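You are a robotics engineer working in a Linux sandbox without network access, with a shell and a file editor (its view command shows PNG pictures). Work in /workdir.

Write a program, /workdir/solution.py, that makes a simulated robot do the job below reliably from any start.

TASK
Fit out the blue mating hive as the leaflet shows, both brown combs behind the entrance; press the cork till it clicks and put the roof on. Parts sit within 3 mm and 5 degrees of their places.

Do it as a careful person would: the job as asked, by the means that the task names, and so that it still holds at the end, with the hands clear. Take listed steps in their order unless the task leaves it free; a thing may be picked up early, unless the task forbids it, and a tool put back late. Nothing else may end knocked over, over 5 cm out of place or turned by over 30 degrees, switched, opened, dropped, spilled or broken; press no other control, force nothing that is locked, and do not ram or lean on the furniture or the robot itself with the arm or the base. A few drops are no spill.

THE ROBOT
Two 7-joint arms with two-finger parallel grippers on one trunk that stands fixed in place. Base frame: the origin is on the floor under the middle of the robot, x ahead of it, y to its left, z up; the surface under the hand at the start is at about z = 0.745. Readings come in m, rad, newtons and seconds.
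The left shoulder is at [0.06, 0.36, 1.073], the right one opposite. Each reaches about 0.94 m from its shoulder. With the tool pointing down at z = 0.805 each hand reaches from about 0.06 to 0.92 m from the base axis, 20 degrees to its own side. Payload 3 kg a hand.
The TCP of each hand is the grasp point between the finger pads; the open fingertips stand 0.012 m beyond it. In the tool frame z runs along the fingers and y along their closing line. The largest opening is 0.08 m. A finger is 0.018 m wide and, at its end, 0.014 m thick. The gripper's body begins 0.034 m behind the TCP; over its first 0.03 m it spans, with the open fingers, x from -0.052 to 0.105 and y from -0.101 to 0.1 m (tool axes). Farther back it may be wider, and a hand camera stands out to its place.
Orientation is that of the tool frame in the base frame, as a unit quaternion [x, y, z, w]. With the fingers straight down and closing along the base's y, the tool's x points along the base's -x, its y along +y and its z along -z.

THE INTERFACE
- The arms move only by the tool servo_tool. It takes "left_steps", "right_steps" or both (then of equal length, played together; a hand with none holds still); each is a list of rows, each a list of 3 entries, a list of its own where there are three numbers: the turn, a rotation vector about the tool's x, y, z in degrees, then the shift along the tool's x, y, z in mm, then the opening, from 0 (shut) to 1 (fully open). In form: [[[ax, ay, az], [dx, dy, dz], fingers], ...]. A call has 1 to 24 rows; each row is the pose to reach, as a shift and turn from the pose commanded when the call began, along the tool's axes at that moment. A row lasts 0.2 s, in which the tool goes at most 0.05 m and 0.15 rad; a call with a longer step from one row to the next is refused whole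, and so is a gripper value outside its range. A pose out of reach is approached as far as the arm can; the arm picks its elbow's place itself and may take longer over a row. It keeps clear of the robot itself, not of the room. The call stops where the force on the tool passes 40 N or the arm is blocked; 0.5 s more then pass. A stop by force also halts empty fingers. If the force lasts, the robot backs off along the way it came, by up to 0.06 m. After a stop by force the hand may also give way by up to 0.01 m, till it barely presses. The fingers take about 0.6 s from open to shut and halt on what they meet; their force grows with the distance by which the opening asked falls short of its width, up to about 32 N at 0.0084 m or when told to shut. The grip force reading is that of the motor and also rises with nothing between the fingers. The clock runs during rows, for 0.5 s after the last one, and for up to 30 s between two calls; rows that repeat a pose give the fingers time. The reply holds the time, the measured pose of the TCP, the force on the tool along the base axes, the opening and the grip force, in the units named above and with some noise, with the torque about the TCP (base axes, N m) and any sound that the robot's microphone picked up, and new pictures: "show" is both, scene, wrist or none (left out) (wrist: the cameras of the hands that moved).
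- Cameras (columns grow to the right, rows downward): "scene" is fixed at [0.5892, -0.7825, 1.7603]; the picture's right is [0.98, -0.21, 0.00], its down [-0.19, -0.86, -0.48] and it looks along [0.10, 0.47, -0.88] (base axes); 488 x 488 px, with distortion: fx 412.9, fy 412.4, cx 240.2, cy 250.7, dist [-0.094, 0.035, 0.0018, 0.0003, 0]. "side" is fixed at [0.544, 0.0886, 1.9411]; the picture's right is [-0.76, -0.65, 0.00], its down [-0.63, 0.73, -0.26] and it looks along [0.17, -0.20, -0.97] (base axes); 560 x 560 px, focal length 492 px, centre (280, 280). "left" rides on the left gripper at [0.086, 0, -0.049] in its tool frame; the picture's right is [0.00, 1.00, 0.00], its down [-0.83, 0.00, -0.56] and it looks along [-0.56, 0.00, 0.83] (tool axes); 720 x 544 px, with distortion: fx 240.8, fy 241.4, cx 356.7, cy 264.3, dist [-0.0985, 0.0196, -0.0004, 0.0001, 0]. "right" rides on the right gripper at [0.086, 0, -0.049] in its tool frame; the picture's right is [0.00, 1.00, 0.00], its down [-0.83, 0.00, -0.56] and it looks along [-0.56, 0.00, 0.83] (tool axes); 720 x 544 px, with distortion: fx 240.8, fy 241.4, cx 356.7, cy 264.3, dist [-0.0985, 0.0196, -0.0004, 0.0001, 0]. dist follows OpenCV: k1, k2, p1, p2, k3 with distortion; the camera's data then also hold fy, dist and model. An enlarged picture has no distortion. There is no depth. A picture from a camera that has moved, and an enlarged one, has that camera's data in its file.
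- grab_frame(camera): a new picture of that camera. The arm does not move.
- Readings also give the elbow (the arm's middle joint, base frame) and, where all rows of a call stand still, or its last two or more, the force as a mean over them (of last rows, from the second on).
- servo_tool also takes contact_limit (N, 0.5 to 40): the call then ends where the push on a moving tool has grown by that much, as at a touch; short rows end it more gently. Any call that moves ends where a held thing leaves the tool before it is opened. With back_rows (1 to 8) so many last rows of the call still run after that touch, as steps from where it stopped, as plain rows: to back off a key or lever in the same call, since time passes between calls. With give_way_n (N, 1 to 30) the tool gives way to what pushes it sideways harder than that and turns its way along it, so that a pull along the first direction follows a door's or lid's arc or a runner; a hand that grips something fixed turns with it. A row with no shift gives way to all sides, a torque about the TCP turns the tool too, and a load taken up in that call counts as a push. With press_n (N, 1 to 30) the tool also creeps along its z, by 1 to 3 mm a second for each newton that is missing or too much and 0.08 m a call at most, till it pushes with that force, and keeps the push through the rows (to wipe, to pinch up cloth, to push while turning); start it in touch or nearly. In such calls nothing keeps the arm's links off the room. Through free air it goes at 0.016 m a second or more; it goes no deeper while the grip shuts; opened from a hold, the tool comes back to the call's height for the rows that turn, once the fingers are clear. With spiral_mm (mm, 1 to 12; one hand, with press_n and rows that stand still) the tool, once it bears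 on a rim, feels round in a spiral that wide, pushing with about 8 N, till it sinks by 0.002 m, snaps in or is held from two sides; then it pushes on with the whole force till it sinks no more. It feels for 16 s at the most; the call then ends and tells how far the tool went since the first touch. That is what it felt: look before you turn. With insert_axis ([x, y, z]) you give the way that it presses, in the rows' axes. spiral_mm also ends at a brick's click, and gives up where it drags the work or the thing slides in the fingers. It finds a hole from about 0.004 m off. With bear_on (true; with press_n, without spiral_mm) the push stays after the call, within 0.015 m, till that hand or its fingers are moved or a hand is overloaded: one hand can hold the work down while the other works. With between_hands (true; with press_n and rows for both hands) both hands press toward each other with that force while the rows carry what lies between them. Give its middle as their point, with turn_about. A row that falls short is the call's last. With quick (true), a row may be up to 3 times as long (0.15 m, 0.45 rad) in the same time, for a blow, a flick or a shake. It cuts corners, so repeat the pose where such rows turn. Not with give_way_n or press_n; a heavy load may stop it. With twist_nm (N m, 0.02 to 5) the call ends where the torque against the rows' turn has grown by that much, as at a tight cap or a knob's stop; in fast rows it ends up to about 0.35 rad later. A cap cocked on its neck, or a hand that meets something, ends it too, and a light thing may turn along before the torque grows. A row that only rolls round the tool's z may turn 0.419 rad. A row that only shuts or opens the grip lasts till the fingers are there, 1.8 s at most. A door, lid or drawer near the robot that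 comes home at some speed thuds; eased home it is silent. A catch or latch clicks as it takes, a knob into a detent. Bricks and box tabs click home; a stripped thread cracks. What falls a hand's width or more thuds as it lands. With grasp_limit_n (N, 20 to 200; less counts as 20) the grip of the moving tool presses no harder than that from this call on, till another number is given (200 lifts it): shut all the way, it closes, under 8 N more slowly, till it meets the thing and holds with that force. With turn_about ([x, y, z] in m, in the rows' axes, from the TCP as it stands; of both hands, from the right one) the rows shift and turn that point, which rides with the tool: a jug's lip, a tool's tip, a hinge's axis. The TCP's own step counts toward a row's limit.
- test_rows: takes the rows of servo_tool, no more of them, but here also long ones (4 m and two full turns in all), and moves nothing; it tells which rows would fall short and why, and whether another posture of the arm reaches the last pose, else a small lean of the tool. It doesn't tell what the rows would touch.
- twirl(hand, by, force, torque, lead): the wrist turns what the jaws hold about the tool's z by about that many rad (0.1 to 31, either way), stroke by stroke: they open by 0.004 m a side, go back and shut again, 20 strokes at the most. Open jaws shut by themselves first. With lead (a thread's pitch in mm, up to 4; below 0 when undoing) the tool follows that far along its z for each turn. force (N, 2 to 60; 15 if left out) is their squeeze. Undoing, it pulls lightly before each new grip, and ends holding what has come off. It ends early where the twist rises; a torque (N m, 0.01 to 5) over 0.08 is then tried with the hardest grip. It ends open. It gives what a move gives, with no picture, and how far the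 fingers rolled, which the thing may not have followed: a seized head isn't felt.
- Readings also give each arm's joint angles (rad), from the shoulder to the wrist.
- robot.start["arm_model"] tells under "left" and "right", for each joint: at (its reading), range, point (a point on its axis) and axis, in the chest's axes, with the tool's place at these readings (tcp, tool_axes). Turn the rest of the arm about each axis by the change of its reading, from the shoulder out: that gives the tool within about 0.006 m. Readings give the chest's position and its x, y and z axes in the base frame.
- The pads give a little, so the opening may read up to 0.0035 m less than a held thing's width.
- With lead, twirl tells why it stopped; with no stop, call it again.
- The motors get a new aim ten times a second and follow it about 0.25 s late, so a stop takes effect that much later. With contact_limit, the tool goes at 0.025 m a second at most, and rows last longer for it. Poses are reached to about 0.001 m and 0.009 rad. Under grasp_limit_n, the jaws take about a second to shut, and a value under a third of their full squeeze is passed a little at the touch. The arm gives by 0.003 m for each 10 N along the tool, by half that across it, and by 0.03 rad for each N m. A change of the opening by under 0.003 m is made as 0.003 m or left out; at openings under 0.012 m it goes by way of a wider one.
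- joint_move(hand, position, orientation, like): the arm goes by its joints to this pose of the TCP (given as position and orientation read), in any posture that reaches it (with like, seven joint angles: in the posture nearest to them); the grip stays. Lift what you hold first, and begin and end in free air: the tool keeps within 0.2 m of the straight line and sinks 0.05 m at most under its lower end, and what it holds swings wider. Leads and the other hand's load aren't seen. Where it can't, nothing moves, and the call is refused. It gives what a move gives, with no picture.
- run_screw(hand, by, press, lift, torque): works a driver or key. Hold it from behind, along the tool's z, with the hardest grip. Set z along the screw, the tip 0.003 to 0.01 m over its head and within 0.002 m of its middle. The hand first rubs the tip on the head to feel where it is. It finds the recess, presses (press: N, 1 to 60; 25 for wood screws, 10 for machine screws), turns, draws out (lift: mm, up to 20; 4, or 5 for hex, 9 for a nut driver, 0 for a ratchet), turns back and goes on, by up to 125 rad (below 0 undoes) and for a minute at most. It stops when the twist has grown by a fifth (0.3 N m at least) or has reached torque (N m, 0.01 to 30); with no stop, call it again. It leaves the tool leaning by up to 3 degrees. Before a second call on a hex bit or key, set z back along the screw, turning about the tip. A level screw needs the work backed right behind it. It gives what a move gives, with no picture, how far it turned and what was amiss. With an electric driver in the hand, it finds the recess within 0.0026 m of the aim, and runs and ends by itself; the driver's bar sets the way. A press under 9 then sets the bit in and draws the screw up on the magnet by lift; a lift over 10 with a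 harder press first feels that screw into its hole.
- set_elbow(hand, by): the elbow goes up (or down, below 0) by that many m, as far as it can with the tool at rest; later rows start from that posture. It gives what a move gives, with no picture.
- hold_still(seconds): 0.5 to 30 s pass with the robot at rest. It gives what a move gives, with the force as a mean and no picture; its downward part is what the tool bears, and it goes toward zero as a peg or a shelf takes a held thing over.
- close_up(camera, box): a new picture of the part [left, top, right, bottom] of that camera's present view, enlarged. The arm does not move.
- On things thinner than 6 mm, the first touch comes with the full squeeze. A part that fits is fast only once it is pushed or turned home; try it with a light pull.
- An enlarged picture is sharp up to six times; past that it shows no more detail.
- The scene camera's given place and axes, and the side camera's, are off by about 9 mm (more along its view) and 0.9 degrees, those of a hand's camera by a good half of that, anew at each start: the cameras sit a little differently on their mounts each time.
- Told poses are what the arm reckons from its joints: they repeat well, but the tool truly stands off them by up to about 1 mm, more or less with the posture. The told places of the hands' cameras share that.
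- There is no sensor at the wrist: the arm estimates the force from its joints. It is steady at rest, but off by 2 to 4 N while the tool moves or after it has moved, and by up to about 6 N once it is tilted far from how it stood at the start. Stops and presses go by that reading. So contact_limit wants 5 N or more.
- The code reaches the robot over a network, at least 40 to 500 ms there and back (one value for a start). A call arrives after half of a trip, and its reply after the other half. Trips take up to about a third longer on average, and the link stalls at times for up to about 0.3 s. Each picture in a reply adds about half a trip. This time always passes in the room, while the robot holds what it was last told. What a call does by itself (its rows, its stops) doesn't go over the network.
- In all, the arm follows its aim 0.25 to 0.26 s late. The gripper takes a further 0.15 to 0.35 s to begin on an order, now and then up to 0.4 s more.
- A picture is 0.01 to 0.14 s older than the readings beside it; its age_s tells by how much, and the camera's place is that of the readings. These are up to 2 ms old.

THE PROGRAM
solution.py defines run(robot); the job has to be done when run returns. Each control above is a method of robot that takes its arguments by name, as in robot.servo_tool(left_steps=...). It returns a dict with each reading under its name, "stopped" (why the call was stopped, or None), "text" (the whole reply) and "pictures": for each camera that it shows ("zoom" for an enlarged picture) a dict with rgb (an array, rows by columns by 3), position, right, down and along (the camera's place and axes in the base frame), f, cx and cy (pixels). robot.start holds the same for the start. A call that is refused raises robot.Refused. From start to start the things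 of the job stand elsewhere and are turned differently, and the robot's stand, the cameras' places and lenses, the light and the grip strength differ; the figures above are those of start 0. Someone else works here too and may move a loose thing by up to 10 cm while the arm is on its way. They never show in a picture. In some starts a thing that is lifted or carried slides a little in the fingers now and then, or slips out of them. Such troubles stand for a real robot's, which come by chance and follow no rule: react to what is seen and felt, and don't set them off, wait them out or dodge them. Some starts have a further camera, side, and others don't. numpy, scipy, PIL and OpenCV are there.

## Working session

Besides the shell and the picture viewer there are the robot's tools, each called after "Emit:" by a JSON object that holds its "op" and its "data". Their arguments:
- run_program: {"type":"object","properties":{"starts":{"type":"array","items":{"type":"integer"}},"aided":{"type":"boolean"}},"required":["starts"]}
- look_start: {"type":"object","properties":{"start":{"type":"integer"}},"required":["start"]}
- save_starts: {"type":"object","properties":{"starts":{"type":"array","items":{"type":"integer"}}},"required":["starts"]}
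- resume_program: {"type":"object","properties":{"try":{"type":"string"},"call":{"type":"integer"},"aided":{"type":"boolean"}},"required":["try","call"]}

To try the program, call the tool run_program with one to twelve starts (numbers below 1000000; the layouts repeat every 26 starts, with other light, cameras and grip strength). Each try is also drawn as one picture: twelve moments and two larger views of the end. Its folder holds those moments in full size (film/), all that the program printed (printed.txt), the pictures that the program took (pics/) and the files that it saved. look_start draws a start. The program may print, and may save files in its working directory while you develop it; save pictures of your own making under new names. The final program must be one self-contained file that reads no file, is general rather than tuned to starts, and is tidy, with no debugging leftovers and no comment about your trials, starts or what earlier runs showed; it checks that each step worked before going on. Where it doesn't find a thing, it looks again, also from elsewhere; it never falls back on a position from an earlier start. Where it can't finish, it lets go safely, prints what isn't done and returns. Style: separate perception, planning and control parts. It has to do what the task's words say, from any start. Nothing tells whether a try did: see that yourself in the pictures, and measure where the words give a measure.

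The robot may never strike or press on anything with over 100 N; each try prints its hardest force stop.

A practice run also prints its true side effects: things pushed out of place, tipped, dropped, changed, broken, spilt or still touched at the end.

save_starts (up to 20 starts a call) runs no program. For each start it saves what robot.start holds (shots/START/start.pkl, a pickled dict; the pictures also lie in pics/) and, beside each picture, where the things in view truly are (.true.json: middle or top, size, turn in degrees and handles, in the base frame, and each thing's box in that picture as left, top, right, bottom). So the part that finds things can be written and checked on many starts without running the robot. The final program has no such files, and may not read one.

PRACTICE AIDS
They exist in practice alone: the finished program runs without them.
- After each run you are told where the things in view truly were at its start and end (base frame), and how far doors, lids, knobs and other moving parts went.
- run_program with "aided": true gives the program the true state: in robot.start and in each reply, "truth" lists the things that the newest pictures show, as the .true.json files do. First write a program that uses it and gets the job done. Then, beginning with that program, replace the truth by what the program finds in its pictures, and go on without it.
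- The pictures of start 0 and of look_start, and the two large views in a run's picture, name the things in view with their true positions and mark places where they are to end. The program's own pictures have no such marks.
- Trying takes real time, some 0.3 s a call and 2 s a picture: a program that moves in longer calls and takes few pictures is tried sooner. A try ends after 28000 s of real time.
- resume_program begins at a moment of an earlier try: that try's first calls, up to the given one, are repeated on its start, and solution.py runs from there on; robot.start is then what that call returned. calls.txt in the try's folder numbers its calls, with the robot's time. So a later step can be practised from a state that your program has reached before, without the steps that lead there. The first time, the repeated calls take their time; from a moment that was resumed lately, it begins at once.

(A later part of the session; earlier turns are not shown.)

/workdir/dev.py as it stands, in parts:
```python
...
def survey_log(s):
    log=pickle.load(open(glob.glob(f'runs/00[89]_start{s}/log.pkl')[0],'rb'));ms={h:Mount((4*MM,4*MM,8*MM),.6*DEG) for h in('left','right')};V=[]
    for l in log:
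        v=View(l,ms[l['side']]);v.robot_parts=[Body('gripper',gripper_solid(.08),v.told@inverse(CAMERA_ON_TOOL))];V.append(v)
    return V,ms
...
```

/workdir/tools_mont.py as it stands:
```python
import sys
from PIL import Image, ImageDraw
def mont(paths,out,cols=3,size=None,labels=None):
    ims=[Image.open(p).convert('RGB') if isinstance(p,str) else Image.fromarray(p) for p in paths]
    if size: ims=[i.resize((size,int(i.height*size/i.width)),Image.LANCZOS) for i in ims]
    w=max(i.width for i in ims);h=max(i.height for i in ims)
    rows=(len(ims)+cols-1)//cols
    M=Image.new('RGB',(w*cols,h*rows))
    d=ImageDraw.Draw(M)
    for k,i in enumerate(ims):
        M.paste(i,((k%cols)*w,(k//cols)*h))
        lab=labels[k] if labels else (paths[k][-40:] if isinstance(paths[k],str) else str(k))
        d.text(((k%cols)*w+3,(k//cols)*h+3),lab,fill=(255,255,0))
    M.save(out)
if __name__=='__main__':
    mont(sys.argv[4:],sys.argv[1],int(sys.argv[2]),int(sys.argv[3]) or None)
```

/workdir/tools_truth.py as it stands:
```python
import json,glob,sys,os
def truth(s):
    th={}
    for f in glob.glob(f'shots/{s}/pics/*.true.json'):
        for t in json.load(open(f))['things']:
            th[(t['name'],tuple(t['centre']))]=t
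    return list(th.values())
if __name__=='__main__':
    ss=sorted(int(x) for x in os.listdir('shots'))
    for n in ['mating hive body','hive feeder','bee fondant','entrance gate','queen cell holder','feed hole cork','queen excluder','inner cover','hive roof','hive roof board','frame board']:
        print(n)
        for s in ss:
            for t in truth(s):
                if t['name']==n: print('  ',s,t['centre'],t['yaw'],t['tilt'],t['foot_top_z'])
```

```bash
cd /workdir && cat src/g2_grasps.py; cat dev.py; cat t8.py; cat t6.py
```

```text
# ======================================================================================
# Planning, part 3: grasps, and which one takes a part to its place
# ======================================================================================

MOST_LEAN = 56 * DEG
CARRY_LEVEL = CLEAR_LEVEL + 0.08
REGRASP_COST = 6.0


@dataclass(eq=False)
class Grasp:
    hold: np.ndarray        # the tool's pose in the thing's frame
    width: float
    cost: float

    @property
    def opening(self):
        return float(np.clip(self.width + 9 * MM, 14 * MM, WIDEST))


def swept_points(width, opening):
    """Points in the space that the gripper passes through on its way in and while it shuts."""
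    lanes = Solid(box((-9.3, 9.3), (side * (width / 2 + 1), side * (opening / 2 + 15.3)), (-50, 11.8), "robot")
                  for side in (-1, 1))
    return np.vstack([lanes.skin(3.5 * MM), finger_solid(round(opening)).skin(6 * MM), PALM.skin(12 * MM)])


@functools.lru_cache(maxsize=None)
def grasps_of(kind):
    """All ways to take the thing at its sites, from every side and at three depths, that it leaves room for."""
    grasps = []
    for site in kind.sites:
        across, tried = np.roll(site.closing, 1), []
        for angle, flip, (depth, cost) in itertools.product(np.arange(24) * 15 * DEG, (1, -1),
                                                            ((8, 0.7), (5, 0.3), (1, 0.0))):
            closing, approach = flip * site.closing, rot(site.closing, angle) @ across
            axes = np.column_stack([np.cross(closing, approach), closing, approach])
            tried.append(Grasp(pose(axes, (site.point - depth * approach) * MM), site.width * MM, site.cost + cost))
        swept = apply_all(np.array([grasp.hold for grasp in tried]), swept_points(site.width, tried[0].opening / MM))
        grasps += itertools.compress(tried, kind.solid.gaps(swept, 1 * MM).min(1) > 0.4 * MM)
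    return grasps


@dataclass
class Rating:
    """For each grasp of a thing at one pose: what it costs, the twin of that pose to use, and how far above it."""
    cost: np.ndarray
    twin: np.ndarray
    rise: np.ndarray


def rate(chain, name, at, relief, drop, target):
    """Judge all grasps of a thing at a pose, for an arm that should see the target from just above there."""
    grasps, twins = grasps_of(KINDS[name]), twins_of(name, at)
    tools = (twins[:, None] @ np.array([grasp.hold for grasp in grasps])).reshape(-1, 4, 4)
    openings = np.tile([grasp.opening for grasp in grasps], len(twins))
    cost, rise = np.full(len(tools), np.inf), np.zeros(len(tools))
    possible = (lean_of(tools) < MOST_LEAN) & (chain.span(tools[:, :3, 3]) < 0.92)
    for opening in np.unique(openings[possible]):
        chosen = np.flatnonzero(possible & (openings == opening))
        rise[chosen] = np.maximum(relief.gripper_rise(tools[chosen], opening, 2) + 1 * MM, 0)
        chosen = chosen[rise[chosen] <= drop]
        if len(chosen):
            tools[chosen, 2, 3] += rise[chosen]
            low = tools[chosen]
            backed = [relief.gripper_rise(low @ shift(z=-back), opening, 2) for back in (12 * MM, 30 * MM)]
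            tight = relief.gripper_rise(low, opening, 4) > 0
            cost[chosen] = np.where(np.maximum(*backed) > 0, np.inf, 0.8 * tight + rise[chosen] / (8 * MM))
    chosen = np.flatnonzero(np.isfinite(cost))
    if len(chosen):
        low, high = tools[chosen], tools[chosen].copy()
        high[:, 2, 3] = CARRY_LEVEL
        reached = chain.solve(np.concatenate([low, high]))[0].reshape(2, -1).all(0)
        eyes = apply_all(low, CAMERA_ON_TOOL[None, :3, 3])[:, 0] + EZ * max(target[2] - at[2, 3], 0.02)
        cost[chosen] += np.where(reached, (lean_of(low) / (38 * DEG)) ** 2 + (chain.twist(low) / (130 * DEG)) ** 4
                                 + 2 * ramp(chain.span(low[:, :3, 3] - 0.2 * low[:, :3, 2]), 0.73, 0.81)
                                 + 2.5 * relief.hides(eyes, target), np.inf)
    cost, rise = cost.reshape(len(twins), -1), rise.reshape(len(twins), -1)
    best = cost.argmin(0), np.arange(len(grasps))
    return Rating(cost[best] + [grasp.cost / 2 for grasp in grasps], twins[best[0]], rise[best])


@dataclass
class Leg:
    """One carry of a part: by which arm and grasp, from which pose, to which place and how far above its seat."""
    cost: float
    arm: object = None
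    grasp: Grasp = None
    start: np.ndarray = None
    where: Place = None
    rise: float = 0.0


class Planner:
    """Finds how to bring one part to its place: in one carry, or by putting it down for a new grip."""

    def __init__(self, world, arms, name, final):
        self.world, self.arms, self.name, self.final = world, arms, name, final
        self.kind, self.relief = KINDS[name], Relief(world.without(name, *world.riders(name)))
        self.endings = {arm: self.putting(arm, final) for arm in arms}

    def taking(self, arm, at):
        body = body_of(self.name, at)
        return rate(arm.chain, self.name, at, self.relief, 0, np.r_[body.middle[:2], body.corners[:, 2].max()])

    def putting(self, arm, where):
        goal = self.world.goal(where)
        bottom = goal[:3, 3] if where.base else body_of(self.name, goal).middle
        return rate(arm.chain, self.name, goal, self.relief, where.drop, bottom + EZ * (where.entry + 6 * MM))

    def stopovers(self, lying):
        """Places to put the part down: its empty stands, and free spots with the part turned every way."""
        world, solid = self.world, self.kind.solid
        taken = [body.middle for body in world.without(self.name)]
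        for stand in STANDS.get(self.kind, ()) if "frame board" in world.bodies else ():
            if min(norm(body_of(self.name, world.goal(stand)).middle - middle) for middle in taken) > 20 * MM:
                yield stand
        turns = [align(up, EZ) for up in self.kind.rests] + ([] if lying is None else [lying[:3, :3]])
        spots = self.relief.free_spots(world.without(self.name), solid.radius + 8 * MM)
        for spot, turn, yaw in itertools.product(itertools.islice(spots, 3), turns, np.arange(6) * 60 * DEG):
            at = pose(rot(EZ, yaw) @ turn, spot) @ shift(*-solid.centre)
            yield Place(None, set_down(solid, at, spot[2]))

    def best_leg(self, holds, lying=None):
        """The best first carry, given for each arm a Rating of how it can come to hold the part."""
        def leg(arm, where, putting, onward):
            total = holds[arm].cost + putting.cost + onward
            k = int(total.argmin())
            seat = inverse(self.world[where.base].pose) @ putting.twin[k] if where.base else putting.twin[k]
            return Leg(total[k], arm, grasps_of(self.kind)[k], holds[arm].twin[k],
                       Place(where.base, seat, where.entry, where.drop), putting.rise[k])

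        legs = [leg(arm, self.final, self.endings[arm], 0) for arm in holds]
        able = [arm for arm in holds if np.isfinite(holds[arm].cost).any()]
        for where in self.stopovers(lying) if able and min(leg.cost for leg in legs) > REGRASP_COST + 5 else ():
            puttings = {arm: self.putting(arm, where) for arm in able}
            if any(np.isfinite(holds[arm].cost + puttings[arm].cost).any() for arm in able):
                onward = min((self.taking(arm, self.world.goal(where)).cost + self.endings[arm].cost).min()
                             for arm in self.arms)
                legs += [leg(arm, where, puttings[arm], REGRASP_COST + min(onward, 30)) for arm in able]
        best = min(legs, key=lambda leg: leg.cost)
        return best if np.isfinite(best.cost) else None

    def from_table(self, failed):
        """Grasps that are like one that failed cost more."""
        at = self.world[self.name].pose
        extra = np.array([sum(1.5 * (angle_between(grasp.hold, other.hold) < 20 * DEG)
                              + 1.0 * (grasp is other) for other in failed) for grasp in grasps_of(self.kind)])
        holds = {arm: self.taking(arm, at) for arm in self.arms}
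        for rating in holds.values():
            rating.cost = rating.cost + extra
        return self.best_leg(holds, at if self.kind.spins == ROUND and np.sin(tilt_of(at)) > 0.8 else None)

    def from_hand(self, arm):
        grasps = grasps_of(self.kind)
        cost = np.where([grasp is arm.grasp for grasp in grasps], 0, np.inf)
        return self.best_leg({arm: Rating(cost, np.tile(arm.load.pose, (len(grasps), 1, 1)), np.zeros(len(grasps)))})
"""development helpers: load the source parts, draw overlays, fit shape parameters"""
import glob,json,os,pickle,sys,time
from PIL import Image, ImageDraw
from tools_mont import mont
for _f in sorted(glob.glob('/workdir/src/*.py')): exec(compile(open(_f).read(),_f,'exec'))
from base import load
np.set_printoptions(suppress=True,linewidth=170,precision=3)
TOLD=pose(np.array([[0,1,0],[-0.8275,0,-0.5614],[-0.5614,0,0.8275]]).T,(0.08635,0,-0.0484))
def picview(path,mount,opening=0.08):
    v=View(load(path),mount)
    v.tool=v.told@inverse(TOLD)
    if opening is not None: v.robot_parts=[Body('gripper',gripper_solid(opening),v.tool)]
    return v
def draw(view,bodies,others=(),scale=1,edges=True,crop=False):
    im=cv2.resize(view.rgb,None,fx=scale,fy=scale,interpolation=cv2.INTER_CUBIC).copy();allp=[]
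    for b in bodies:
        s=outline(b,view,[o for o in list(bodies)+list(others) if o is not b and o.name!=b.name],1500)
        if not len(s.local): continue
        px=view.project(apply(b.pose,s.local));allp.append(px)
        off,w=find_edges(view,px,s,3)
        for p,o,ww in zip(px,off,w):
            c=(0,255,0) if abs(o)<1.3 and ww>0.3 else (255,0,255)
            cv2.circle(im,tuple(int(round(a*16)) for a in (p*scale-0.5)),12,c,-1,cv2.LINE_AA,4)
    if crop and allp:
        a=np.vstack(allp)*scale;lo=np.maximum(a.min(0)-20,0).astype(int);hi=(a.max(0)+20).astype(int);im=im[lo[1]:hi[1],lo[0]:hi[0]]
    return im
def fit_shape(build,params,items,mounts=(),free=None,reaches=(2,1.5,1,0.7,0.5,0.5),sd=3):
    """items: list of (Estimate, views, others); all share the solid build(params)"""
    free=free or list(params);p0=dict(params);params=dict(params)
    for reach_mm in reaches:
        solid=build(params);D=[]
        for k in free:
            q=dict(params);q[k]+=0.01;D.append((build(q).points-solid.points)/0.01)
        D=np.array(D);n=len(free);size=n+6*len(items)+6*len(mounts);M=[]
        for i,(e,views,others) in enumerate(items):
            e.body.solid=solid
            for v in views:
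                s=outline(e.body,v,others,1200)
                if not len(s.local):continue
                reach=max(2.5,reach_mm*MM/v.pixel_size(e.body.middle));px=v.project(apply(e.body.pose,s.local))
                off,w=find_edges(v,px,s,reach);en=solid.edge_ends[s.edge]
                dl=D[:,en[:,0]]*(1-s.share)[None,:,None]+D[:,en[:,1]]*s.share[None,:,None]
                M.append((i,v,s,px+off[:,None]*s.normal,w,reach,dl))
        for it in range(5):
            N=np.zeros((size,size));g=np.zeros(size)
            for i,v,s,t,w,reach,dl in M:
                b=items[i][0].body;r,jb,jm=edge_equations(v,b,s,t);J=np.zeros((len(r),size))
                J[:,:n]=np.einsum('pnk,nk->np',dl,jb[:,:3]@b.pose[:3,:3]);J[:,n+6*i:n+6*i+6]=jb
                if v.mount in mounts: a=n+6*len(items)+6*list(mounts).index(v.mount);J[:,a:a+6]=jm
                sc=max(0.4*reach,1);W=w/(1+(r/sc)**2)**2/(2*sc)**2;N+=J.T@(J*W[:,None]);g+=J.T@(r*W)
            N[:n,:n]+=np.eye(n)/sd**2;g[:n]+=np.array([params[k]-p0[k] for k in free])/sd**2
            for i,(e,_,_) in enumerate(items):
                bl=slice(n+6*i,n+6*i+6);ax=np.kron(np.eye(2),e.axes);S=ax@np.diag(e.doubt**-2.)@ax.T
                off=np.r_[e.body.middle-apply(e.expected,e.body.solid.centre),rotvec(e.body.pose[:3,:3]@e.expected[:3,:3].T)]
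                N[bl,bl]+=S;g[bl]+=S@off
            for i,m in enumerate(mounts):
                bl=slice(n+6*len(items)+6*i,n+6*len(items)+6*i+6);N[bl,bl]+=np.diag(m.doubt**-2.);g[bl]+=m.error/m.doubt**2
            st=-np.linalg.solve(N,g)
            for k,d in zip(free,st):params[k]+=d
            for m in M: m[2].local=m[2].local+np.einsum('pnk,p->nk',m[6],st[:n])
            for (e,_,_),c in zip(items,st[n:].reshape(-1,6)):
                mid=e.body.middle;e.body.pose=pose(rot(c[3:]),mid+c[:3])@shift(*-mid)@e.body.pose
            for m,c in zip(mounts,st[n+6*len(items):].reshape(-1,6)):m.error=m.error+c
    sds=np.sqrt(np.diag(np.linalg.inv(N)))
    print(', '.join(f'{k}={params[k]:.2f}({s:.2f})' for k,s in zip(free,sds)))
    for e,_,_ in items: e.body.solid=build(params)
    return params
def show(T): return f'{(T[:3,3]*1000).round(1)} yaw {yaw_of(T)/DEG:.2f} tilt {tilt_of(T)/DEG:.2f}'
def showm(m): return f'{(m.error[:3]*1000).round(2)} {(m.error[3:]/DEG).round(3)}'
NAMES={'hive':'mating hive body','frame board':'frame board','roof board':'hive roof board','feeder':'hive feeder','fondant':'bee fondant','excluder':'queen excluder','gate':'entrance gate','inner cover':'inner cover','cell holder':'queen cell holder','cork':'feed hole cork','roof':'hive roof','brown':'brown comb frame','yellow':'yellow foundation frame'}
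from tools_truth import truth
EXTRA={(1,'roof board'):(.773,.157,-73),(1,'frame board'):(.73,-.545,-90),(2,'roof board'):(.805,.155,-82),(4,'roof board'):(.772,.133,-85),(8,'roof board'):(.85,.27,-90),(8,'frame board'):(.78,-.445,-90),(9,'roof board'):(.791,.234,-87),(9,'frame board'):(.735,-.433,-87),(10,'frame board'):(.78,-.445,-90),(3,'frame board'):(.735,-.499,-91),(4,'frame board'):(.73,-.545,-90)}
def true_of(s,name):
    r=[t for t in truth(s) if t['name']==NAMES[name if name in NAMES else name.split()[0]]]
    if not r: x,y,a=EXTRA[s,name];r=[dict(centre=[x,y,.79 if name=='frame board' else .751],yaw=a,tilt=0)]
    return r
def miss(s,name,T):
    m=apply(T,KINDS[name].solid.centre);t=min(true_of(s,name),key=lambda t:norm(m-t['centre']))
    per=360/KINDS[name].spins;dy=(np.arctan2(T[1,0],T[0,0])/DEG-t['yaw']+per/2)%per-per/2
    return (m-t['centre'])*1000,dy,tilt_of(T)/DEG-t['tilt']
def sm(s,name,T):
    d,y,t=miss(s,name,T);return f'({d[0]:.1f},{d[1]:.1f},{d[2]:.1f}|{y:.0f},{t:.0f})'
def survey_log(s):
    log=pickle.load(open(glob.glob(f'runs/00[89]_start{s}/log.pkl')[0],'rb'));ms={h:Mount((4*MM,4*MM,8*MM),.6*DEG) for h in('left','right')};V=[]
    for l in log:
        v=View(l,ms[l['side']]);v.robot_parts=[Body('gripper',gripper_solid(.08),v.told@inverse(CAMERA_ON_TOOL))];V.append(v)
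    return V,ms
SS=(0,1,2,3,4,5,7,8,9,10)
def calibrated(s,cache={}):
    V,ms=survey_log(s);f=f'v/cal{s}.pkl'
    if not os.path.exists(f):
        t=true_of(s,'hive')[0];res={}
        for side,idx in(('right',(2,3,4)),('left',(7,8,9))):
            e=Estimate(body_of('hive',upright(*t['centre'][:2],TABLE,t['yaw']*DEG)@at_mm(0,12.5,0)),doubt(15,.05,.02,5))
            for _ in range(3): fit([e],[V[i] for i in idx],(),(12,8,5,3,2,1.2,.7,.6),[ms[side]],200)
            res[side]=ms[side].error
        pickle.dump((res,e.body.pose),open(f,'wb'))
    res,T=pickle.load(open(f,'rb'))
    for k in ms: ms[k].error=res[k]
    return V,ms,body_of('hive',T)
def upright_truth(s,name):
    return [upright(*t['centre'],t['yaw']*DEG)@shift(*-KINDS[name].solid.centre) for t in true_of(s,name) if t['tilt']<5]
def known(s):
    return {n:body_of(n,T) for n,T in pickle.load(open(f'v/w{s}.pkl','rb')).items()}

def at_mm(x,y,z): return shift(x*MM,y*MM,z*MM)
class FakeRobot:
    def __init__(s,n): s.start=pickle.load(open(f'shots/{n}/start.pkl','rb'))
def fake_arms(n):
    r=FakeRobot(n);return [Arm(r,h) for h in('left','right')]
def showleg(l):
    if l is None: return 'NONE'
    t=l.start@l.grasp.hold
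    return f'{l.arm.side[0]} c={l.cost:.1f} w={l.grasp.width/MM:.0f} tcp={(l.grasp.hold[:3,3]/MM).round().astype(int).tolist()} lean={lean_of(t)/DEG:.0f} hd={heading_of(t)/DEG:.0f} -> {l.where.base} rise={l.rise/MM:.0f}'
def why(arm,name,at,relief,drop):
    G=grasps_of(KINDS[name]);tw=twins_of(name,at);T=(tw[:,None]@np.array([g.hold for g in G])).reshape(-1,4,4);G=G*len(tw)
    idx=np.flatnonzero(lean_of(T)<MOST_LEAN);rows=[]
    if not len(idx):print('no lean');return
    hi=T[idx].copy();hi[:,2,3]=CARRY_LEVEL;ok=arm.chain.solve(T[idx])[0];okh=arm.chain.solve(hi)[0]
    for i,a,b in zip(idx,ok,okh):
        g=G[i];f=relief.rise(T[i:i+1],finger_solid(round(g.opening/MM)).skin(3*MM),2)[0]+MM;p=relief.rise(T[i:i+1],PALM.skin(12*MM),8)[0]+4*MM
        rows.append((max(f,p)+(not a)*.05+(not b)*.02,f'w{g.width/MM:.0f} tcp={(g.hold[:3,3]/MM).round().astype(int).tolist()} lean {lean_of(T[i])/DEG:.0f} hd {heading_of(T[i])/DEG:.0f} finger {f/MM:.1f} palm {p/MM:.1f} ik {a} {b}'))
    print(name,arm.side,len(idx),'span %.3f'%arm.chain.span(at[:3,3]));[print('    ',r[1]) for r in sorted(rows)[:3]]
from dev import *
t=time.time()
for n,k in KINDS.items():
    if k.sites: print(n,len(grasps_of(k)),end='; ')
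print(time.time()-t)
for s in map(int,sys.argv[1:]):
    w=World();arms=fake_arms(s)
    for n,b in known(s).items(): w.put(n,b.pose)
    w.put('hive',upright(.68,-.1,TABLE,-90*DEG))
    for n,pl in LEAFLET.items():
        for rep in range(3):
            t=time.time();l=Planner(w,arms,n,pl).from_table([])
            if l is None or l.where.base!=pl.base or rep or n in('gate','cell holder','inner cover','roof') or s==int(sys.argv[1]):
                print(s,n,showleg(l),'' if l is None else f'endlean {lean_of(w.goal(l.where)@l.grasp.hold)/DEG:.0f}',f'{time.time()-t:.1f}s')
            if l is None or l.where.base==pl.base:break
            w.put(n,w.goal(l.where))
        w.put(n,w.goal(pl));w.bases[n]=pl.base
from dev import *
import sys
for s in SS:
    V,ms,hive=calibrated(s);B=[hive];out=[]
    for name,idx in(('frame board',(0,1)),('feeder',(0,1)),('fondant',(0,1)),('gate',(0,1)),('cell holder',(0,1)),('cork',(0,1)),('excluder',(0,1)),('yellow frame 1',(0,1)),('yellow frame 2',(0,1)),('yellow frame 3',(0,1)),('brown comb 1',(0,1)),('brown comb 2',(0,1)),('roof',(5,6)),('inner cover',(5,6)),('roof board',(5,6))):
        t=time.time();k=KINDS[name];vs=[V[i] for i in idx];e=None
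        if k in STANDS: e=best_fit(name,[B[1].pose@T.seat for T in STANDS[k]],vs,B,doubt(3,1.5,3,3))
        st=e.support if e else 0
        if st<.4:
            e=recognise(name,vs,B)
        if e is None: out.append(name+' none');continue
        B.append(e.body);out.append(f'{name[:6]} {e.support:.2f}'+(f'[{st:.2f}]' if 0<st<.4 else '')+(sm(s,name,e.body.pose) if name[:3] not in('yel','bro','exc') else f'({norm(miss(s,name,e.body.pose)[0]):.0f})')+(f'{time.time()-t:.0f}s' if time.time()-t>1.5 else ''))
    print(s,*out,sep='; ')
    pickle.dump({b.name:b.pose for b in B},open(f'v/w{s}.pkl','wb'))
```

View /workdir/start0/pics/000_scene.png

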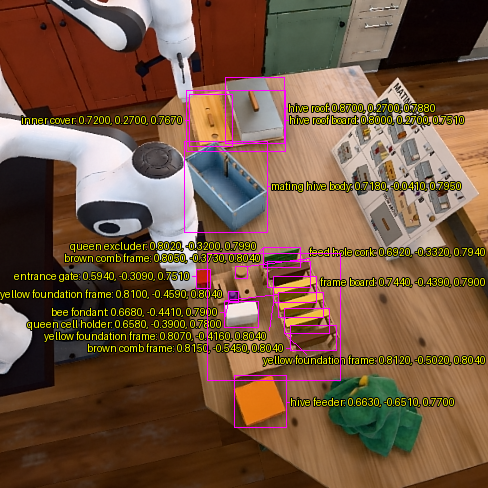

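```bash
cd /workdir && cat t_survey.py tools_truth.py tools_mont.py base.py; ls runs shots v | head -100; cat runs/009_start7/printed.txt | head -60
```

```text
import pickle
def run(robot):
    arms={s:Arm(robot,s) for s in('left','right')};relief=Relief([],CLEAR_LEVEL);log=[]
    def travel(arm,goal):
        lv=safe_level(arm,arm.chain.sweep(arm.aim,goal),relief);a,b=at_least(arm.aim,lv),at_least(goal,lv)
        arm.move(line(arm.aim,a)+eased(arm.chain.sweep(a,b))+line(b,goal))
    def snap(arm,tag,pts=None):
        v=arm.look(pts);log.append(dict(side=arm.side,tag=tag,rgb=v.rgb,position=v.told[:3,3],right=v.told[:3,0],down=v.told[:3,1],along=v.told[:3,2],f=v.focal,cx=v.centre[0],cy=v.centre[1]))
    t=[t for t in robot.start['truth'] if t['name']=='mating hive body'][0]
    hive=body_of('hive',upright(*t['centre'][:2],TABLE,t['yaw']*DEG)@at_mm(0,12.5,0))
    for side,other,ys in(('right','left',(-0.55,-0.3)),('left','right',(0.28,0.03))):
        arm=arms[side];travel(arms[other],parking_pose(arms[other]))
        for y in ys:
            travel(arm,viewpoint(arm,np.array([0.78,y,TABLE]),0,0.36));snap(arm,'wide')
        for h in(-65,0,65):
            b=arm.chain.bearing(hive.middle)
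            travel(arm,viewpoint(arm,hive.middle,b+h*DEG,0.22));snap(arm,'hive',hive.corners)
    pickle.dump(log,open('log.pkl','wb'))
import json,glob,sys,os
def truth(s):
    th={}
    for f in glob.glob(f'shots/{s}/pics/*.true.json'):
        for t in json.load(open(f))['things']:
            th[(t['name'],tuple(t['centre']))]=t
    return list(th.values())
if __name__=='__main__':
    ss=sorted(int(x) for x in os.listdir('shots'))
    for n in ['mating hive body','hive feeder','bee fondant','entrance gate','queen cell holder','feed hole cork','queen excluder','inner cover','hive roof','hive roof board','frame board']:
        print(n)
        for s in ss:
            for t in truth(s):
                if t['name']==n: print('  ',s,t['centre'],t['yaw'],t['tilt'],t['foot_top_z'])
import sys
from PIL import Image, ImageDraw
def mont(paths,out,cols=3,size=None,labels=None):
    ims=[Image.open(p).convert('RGB') if isinstance(p,str) else Image.fromarray(p) for p in paths]
    if size: ims=[i.resize((size,int(i.height*size/i.width)),Image.LANCZOS) for i in ims]
    w=max(i.width for i in ims);h=max(i.height for i in ims)
    rows=(len(ims)+cols-1)//cols
    M=Image.new('RGB',(w*cols,h*rows))
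    d=ImageDraw.Draw(M)
    for k,i in enumerate(ims):
        M.paste(i,((k%cols)*w,(k//cols)*h))
        lab=labels[k] if labels else (paths[k][-40:] if isinstance(paths[k],str) else str(k))
        d.text(((k%cols)*w+3,(k//cols)*h+3),lab,fill=(255,255,0))
    M.save(out)
if __name__=='__main__':
    mont(sys.argv[4:],sys.argv[1],int(sys.argv[2]),int(sys.argv[3]) or None)
import numpy as np, cv2
from scipy.spatial.transform import Rotation as Rot
def down(yaw=0.0):
    c,s=np.cos(np.radians(yaw)),np.sin(np.radians(yaw))
    return np.array([[c,-s,0],[s,c,0],[0,0,1]])@np.diag([-1.,1,-1])
class Arm:
    def __init__(s,robot,hand):
        s.r=robot;s.h=hand;s.sync(robot.start);s.g=1.0
    def sync(s,r):
        s.p=np.array(r[s.h+'_position']);s.R=Rot.from_quat(r[s.h+'_orientation']).as_matrix();s.last=r
    def go(s,p,R=None,g=None,step=0.045,**kw):
        p=np.array(p,float);R=s.R if R is None else R
        if g is not None:s.g=g
        while True:
            d=s.R.T@(p-s.p);w=Rot.from_matrix(s.R.T@R).as_rotvec()
            n=int(max(1,np.ceil(np.linalg.norm(d)/step),np.ceil(np.linalg.norm(w)/0.14)))
            m=min(n,24)
            rows=[[list(np.degrees(w)*k/n),list(d*1000*k/n),s.g] for k in range(1,m+1)]
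            r=s.r.servo_tool(**{s.h+'_steps':rows},**kw)
            s.sync(r)
            if m==n or r['stopped']:
                if r['stopped']:print('stopped',r['stopped'])
                return r
def project(pic,P):
    P=np.atleast_2d(P)-pic['position']
    x=P@pic['right']/(P@pic['along']);y=P@pic['down']/(P@pic['along'])
    if 'dist' in pic and pic['dist'] is not None:
        k1,k2,p1,p2,k3=pic['dist'];r2=x*x+y*y;f=1+k1*r2+k2*r2*r2+k3*r2**3
        x,y=x*f+2*p1*x*y+p2*(r2+2*x*x),y*f+p1*(r2+2*y*y)+2*p2*x*y
    return np.stack([pic['f']*x+pic['cx'],pic.get('fy',pic['f'])*y+pic['cy']],1)
def ray(pic,uv):
    uv=np.atleast_2d(np.array(uv,float))
    K=np.array([[pic['f'],0,pic['cx']],[0,pic.get('fy',pic['f']),pic['cy']],[0,0,1]])
    n=cv2.undistortPointsIter(uv.reshape(-1,1,2),K,np.array(pic.get('dist',np.zeros(5)),float),None,None,(3,50,1e-8)).reshape(-1,2)
    return n[:,:1]*pic['right']+n[:,1:]*pic['down']+pic['along']
def onz(pic,uv,z):
    d=ray(pic,uv);return pic['position']+d*((z-pic['position'][2])/d[:,2:])
def load(path):
    import json
    from PIL import Image
    p=json.load(open(path[:-4]+'.json'))
    for k in('position','right','down','along','dist'):
        if k in p:p[k]=np.array(p[k],float)
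    p['rgb']=np.array(Image.open(path).convert('RGB'))
    return p
runs:
002_start0
003_start0
004_start12
005_start12
006_start12
007_start12
008_start0
008_start1
008_start2
008_start3
008_start4
008_start5
009_start10
009_start11
009_start12
009_start6
009_start7
009_start8
009_start9

shots:
0
1
10
11
12
2
3
4
5
6
7
8
9

v:
cal0.pkl
cal1.pkl
cal10.pkl
cal2.pkl
cal3.pkl
cal4.pkl
cal5.pkl
cal7.pkl
cal8.pkl
cal9.pkl
col0.pkl
col1.pkl
col10.pkl
col2.pkl
col3.pkl
col4.pkl
col5.pkl
col7.pkl
col8.pkl
col9.pkl
m.png
m12r.npy
m2.png
m3.png
w0.pkl
w1.pkl
w10.pkl
w2.pkl
w3.pkl
w4.pkl
w5.pkl
w7.pkl
w8.pkl
w9.pkl
x12l.npy
x12r.npy
```

```bash
cd /workdir && python3 -c "
from dev import *
ims=[];labs=[]
for s in (0,1,2,3,7,8):
    V,ms=survey_log(s)
    ims+= [V[0].rgb,V[1].rgb];labs+=[f'{s}a',f'{s}b']
mont(ims,'v/m.png',3,640,labs)
"; python3 tools_truth.py | head -160
```

```text
mating hive body
   0 [0.718, -0.041, 0.795] 115.0 0 [0.745, 0.845]
   1 [0.699, -0.235, 0.795] -14.0 0 [0.745, 0.845]
   2 [0.726, -0.172, 0.795] -107.0 0 [0.745, 0.845]
   3 [0.732, -0.141, 0.795] -47.0 0 [0.745, 0.845]
   4 [0.693, -0.219, 0.795] 58.0 0 [0.745, 0.845]
   5 [0.772, -0.145, 0.795] 72.0 0 [0.745, 0.845]
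   6 [0.753, -0.089, 0.795] -15.0 0 [0.745, 0.845]
   7 [0.801, -0.195, 0.795] 21.0 0 [0.745, 0.845]
   8 [0.832, -0.11, 0.795] 107.0 0 [0.745, 0.845]
   9 [0.748, -0.127, 0.795] -5.0 0 [0.745, 0.845]
   10 [0.727, -0.098, 0.795] -98.0 0 [0.745, 0.845]
   11 [0.717, -0.076, 0.795] -150.0 0 [0.745, 0.845]
   12 [0.698, -0.155, 0.795] -91.0 0 [0.745, 0.845]
hive feeder
   0 [0.663, -0.651, 0.77] 127.0 90 [0.745, 0.795]
   1 [0.625, -0.663, 0.799] 76.0 0 [0.757, 0.841]
   2 [0.652, -0.63, 0.799] -91.0 0 [0.757, 0.841]
   3 [0.661, -0.598, 0.799] -91.0 0 [0.757, 0.841]
   4 [0.658, -0.645, 0.799] -90.0 0 [0.757, 0.841]
   5 [0.659, -0.607, 0.799] -85.0 0 [0.757, 0.841]
   6 [0.672, -0.552, 0.799] -80.0 0 [0.757, 0.841]
   7 [0.717, -0.637, 0.799] 98.0 0 [0.757, 0.841]
   8 [0.73, -0.563, 0.799] 5.0 0 [0.757, 0.841]
   9 [0.672, -0.575, 0.799] 138.0 0 [0.757, 0.841]
   10 [0.705, -0.579, 0.799] 143.0 0 [0.757, 0.841]
   11 [0.767, -0.54, 0.799] -1.0 0 [0.757, 0.841]
   12 [0.701, -0.548, 0.799] -88.0 0 [0.757, 0.841]
bee fondant
   0 [0.668, -0.441, 0.79] -93.0 0 [0.757, 0.823]
   1 [0.658, -0.565, 0.79] -90.0 0 [0.757, 0.823]
   2 [0.654, -0.55, 0.79] -91.0 0 [0.757, 0.823]
   3 [0.645, -0.493, 0.79] -105.0 0 [0.757, 0.823]
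   4 [0.642, -0.57, 0.79] -59.0 0 [0.757, 0.823]
   5 [0.652, -0.527, 0.79] -85.0 0 [0.757, 0.823]
   6 [0.708, -0.465, 0.79] -90.0 0 [0.757, 0.823]
   7 [0.704, -0.529, 0.79] -87.0 0 [0.757, 0.823]
   8 [0.676, -0.46, 0.79] 114.0 0 [0.757, 0.823]
   9 [0.664, -0.457, 0.79] -87.0 0 [0.757, 0.823]
   10 [0.703, -0.474, 0.79] 80.0 0 [0.757, 0.823]
   11 [0.722, -0.46, 0.79] -84.0 0 [0.757, 0.823]
   12 [0.698, -0.468, 0.79] -88.0 0 [0.757, 0.823]
entrance gate
   0 [0.594, -0.309, 0.751] -9.0 66 [0.729, 0.772]
   1 [0.613, -0.462, 0.782] -90.0 4 [0.756, 0.809]
   2 [0.56, -0.396, 0.758] -7.0 90 [0.735, 0.78]
   3 [0.621, -0.345, 0.757] 0.0 47 [0.732, 0.782]
   4 [0.611, -0.44, 0.783] 67.0 3 [0.756, 0.809]
   5 [0.569, -0.45, 0.754] 15.0 82 [0.74, 0.768]
   6 [0.632, -0.335, 0.758] -146.0 90 [0.735, 0.78]
   7 [0.653, -0.429, 0.782] -87.0 4 [0.756, 0.809]
   8 [0.632, -0.392, 0.754] 173.0 82 [0.74, 0.768]
   9 [0.628, -0.411, 0.762] -102.0 64 [0.741, 0.782]
   10 [0.663, -0.362, 0.782] -90.0 4 [0.756, 0.809]
   11 [0.624, -0.335, 0.75] -175.0 64 [0.729, 0.77]
   12 [0.649, -0.367, 0.782] -88.0 4 [0.756, 0.809]
queen cell holder
   0 [0.658, -0.39, 0.78] -64.0 0 [0.757, 0.804]
   1 [0.638, -0.518, 0.766] -45.0 74 [0.744, 0.789]
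   2 [0.706, -0.499, 0.784] 143.0 4 [0.76, 0.808]
   3 [0.658, -0.428, 0.78] 177.0 0 [0.757, 0.804]
   4 [0.685, -0.49, 0.784] -90.0 0 [0.761, 0.808]
   5 [0.672, -0.45, 0.784] -85.0 0 [0.761, 0.808]
   6 [0.76, -0.55, 0.78] 173.0 0 [0.757, 0.804]
   7 [0.757, -0.492, 0.766] -161.0 74 [0.748, 0.784]
   8 [0.777, -0.432, 0.766] -134.0 74 [0.748, 0.784]
   9 [0.687, -0.38, 0.784] -87.0 0 [0.761, 0.808]
   10 [0.735, -0.39, 0.784] -90.0 0 [0.761, 0.808]
   11 [0.712, -0.421, 0.766] 31.0 74 [0.746, 0.786]
   12 [0.722, -0.392, 0.784] -88.0 0 [0.761, 0.808]
feed hole cork
   0 [0.692, -0.332, 0.794] -87.0 0 [0.781, 0.806]
   1 [0.685, -0.435, 0.794] -90.0 0 [0.781, 0.806]
   2 [0.683, -0.42, 0.794] -91.0 0 [0.781, 0.806]
   3 [0.691, -0.388, 0.794] -91.0 0 [0.781, 0.806]
   4 [0.685, -0.435, 0.794] -90.0 0 [0.781, 0.806]
   5 [0.666, -0.395, 0.794] -85.0 0 [0.781, 0.806]
   6 [0.735, -0.335, 0.794] -90.0 0 [0.781, 0.806]
   7 [0.724, -0.398, 0.794] -87.0 0 [0.781, 0.806]
   8 [0.735, -0.335, 0.794] -90.0 0 [0.781, 0.806]
   9 [0.684, -0.325, 0.794] -87.0 0 [0.781, 0.806]
   10 [0.735, -0.335, 0.794] -90.0 0 [0.781, 0.806]
   11 [0.736, -0.328, 0.794] -84.0 0 [0.781, 0.806]
   12 [0.72, -0.337, 0.794] -88.0 0 [0.781, 0.806]
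queen excluder
   0 [0.802, -0.32, 0.799] -87.0 0 [0.757, 0.841]
   1 [0.795, -0.43, 0.799] -90.0 0 [0.757, 0.841]
   2 [0.793, -0.417, 0.799] -91.0 0 [0.757, 0.841]
   3 [0.801, -0.385, 0.799] -91.0 0 [0.757, 0.841]
   4 [0.795, -0.43, 0.799] -90.0 0 [0.757, 0.841]
   5 [0.775, -0.38, 0.799] -85.0 0 [0.757, 0.841]
   6 [0.845, -0.33, 0.799] -90.0 0 [0.757, 0.841]
   7 [0.833, -0.387, 0.799] -87.0 0 [0.757, 0.841]
   8 [0.845, -0.331, 0.799] -90.0 1 [0.757, 0.841]
   9 [0.793, -0.315, 0.799] -87.0 0 [0.757, 0.841]
   10 [0.845, -0.331, 0.799] -90.0 1 [0.757, 0.841]
   11 [0.845, -0.313, 0.799] -84.0 0 [0.757, 0.841]
   12 [0.83, -0.328, 0.799] -88.0 0 [0.757, 0.841]
inner cover
   0 [0.72, 0.27, 0.767] -90.0 0 [0.757, 0.777]
   1 [0.666, 0.03, 0.767] 105.0 0 [0.757, 0.777]
   2 [0.696, 0.098, 0.767] 98.0 0 [0.757, 0.777]
   3 [0.69, 0.178, 0.767] 100.0 0 [0.757, 0.777]
   4 [0.645, 0.062, 0.767] -40.0 0 [0.757, 0.777]
   5 [0.64, 0.194, 0.765] 92.0 10 [0.745, 0.784]
   6 [0.703, 0.193, 0.767] -119.0 7 [0.745, 0.788]
   7 [0.703, 0.061, 0.765] 67.0 5 [0.745, 0.785]
   8 [0.738, 0.255, 0.767] 75.0 0 [0.757, 0.777]
   9 [0.661, 0.218, 0.767] 64.0 0 [0.757, 0.777]
   10 [0.69, 0.267, 0.766] -125.0 7 [0.744, 0.788]
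   11 [0.73, 0.205, 0.767] 74.0 0 [0.757, 0.777]
   12 [0.709, 0.182, 0.767] 79.0 7 [0.745, 0.788]
hive roof
   0 [0.87, 0.27, 0.788] -90.0 0 [0.757, 0.82]
   1 [0.861, 0.108, 0.788] -43.0 0 [0.757, 0.82]
   2 [0.921, 0.078, 0.786] 90.0 5 [0.745, 0.827]
   3 [0.93, 0.184, 0.788] 39.0 0 [0.757, 0.82]
   4 [0.907, 0.128, 0.786] -92.0 7 [0.745, 0.828]
   5 [0.898, 0.195, 0.788] 1.0 0 [0.757, 0.82]
   6 [0.925, 0.249, 0.788] -94.0 0 [0.757, 0.82]
   7 [0.932, 0.149, 0.788] -77.0 0 [0.757, 0.82]
   8 [0.92, 0.27, 0.788] -90.0 0 [0.757, 0.82]
   9 [0.861, 0.237, 0.788] -87.0 0 [0.757, 0.82]
   10 [0.953, 0.226, 0.785] -109.0 5 [0.745, 0.826]
   11 [0.895, 0.253, 0.788] -94.0 0 [0.757, 0.82]
   12 [0.925, 0.226, 0.788] 100.0 0 [0.757, 0.82]
hive roof board
   0 [0.8, 0.27, 0.751] -90.0 0 [0.745, 0.757]
   3 [0.8, 0.22, 0.751] -90.0 0 [0.745, 0.757]
   5 [0.8, 0.22, 0.751] -90.0 0 [0.745, 0.757]
   6 [0.855, 0.253, 0.751] -94.0 0 [0.745, 0.757]
   7 [0.85, 0.22, 0.751] -90.0 0 [0.745, 0.757]
   10 [0.842, 0.269, 0.751] -93.0 0 [0.745, 0.757]
frame board
   0 [0.744, -0.439, 0.79] -87.0 0 [0.745, 0.835]
   2 [0.726, -0.531, 0.79] -91.0 0 [0.745, 0.835]
   5 [0.722, -0.5, 0.79] -85.0 0 [0.745, 0.835]
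   7 [0.775, -0.505, 0.79] -87.0 0 [0.745, 0.835]
```

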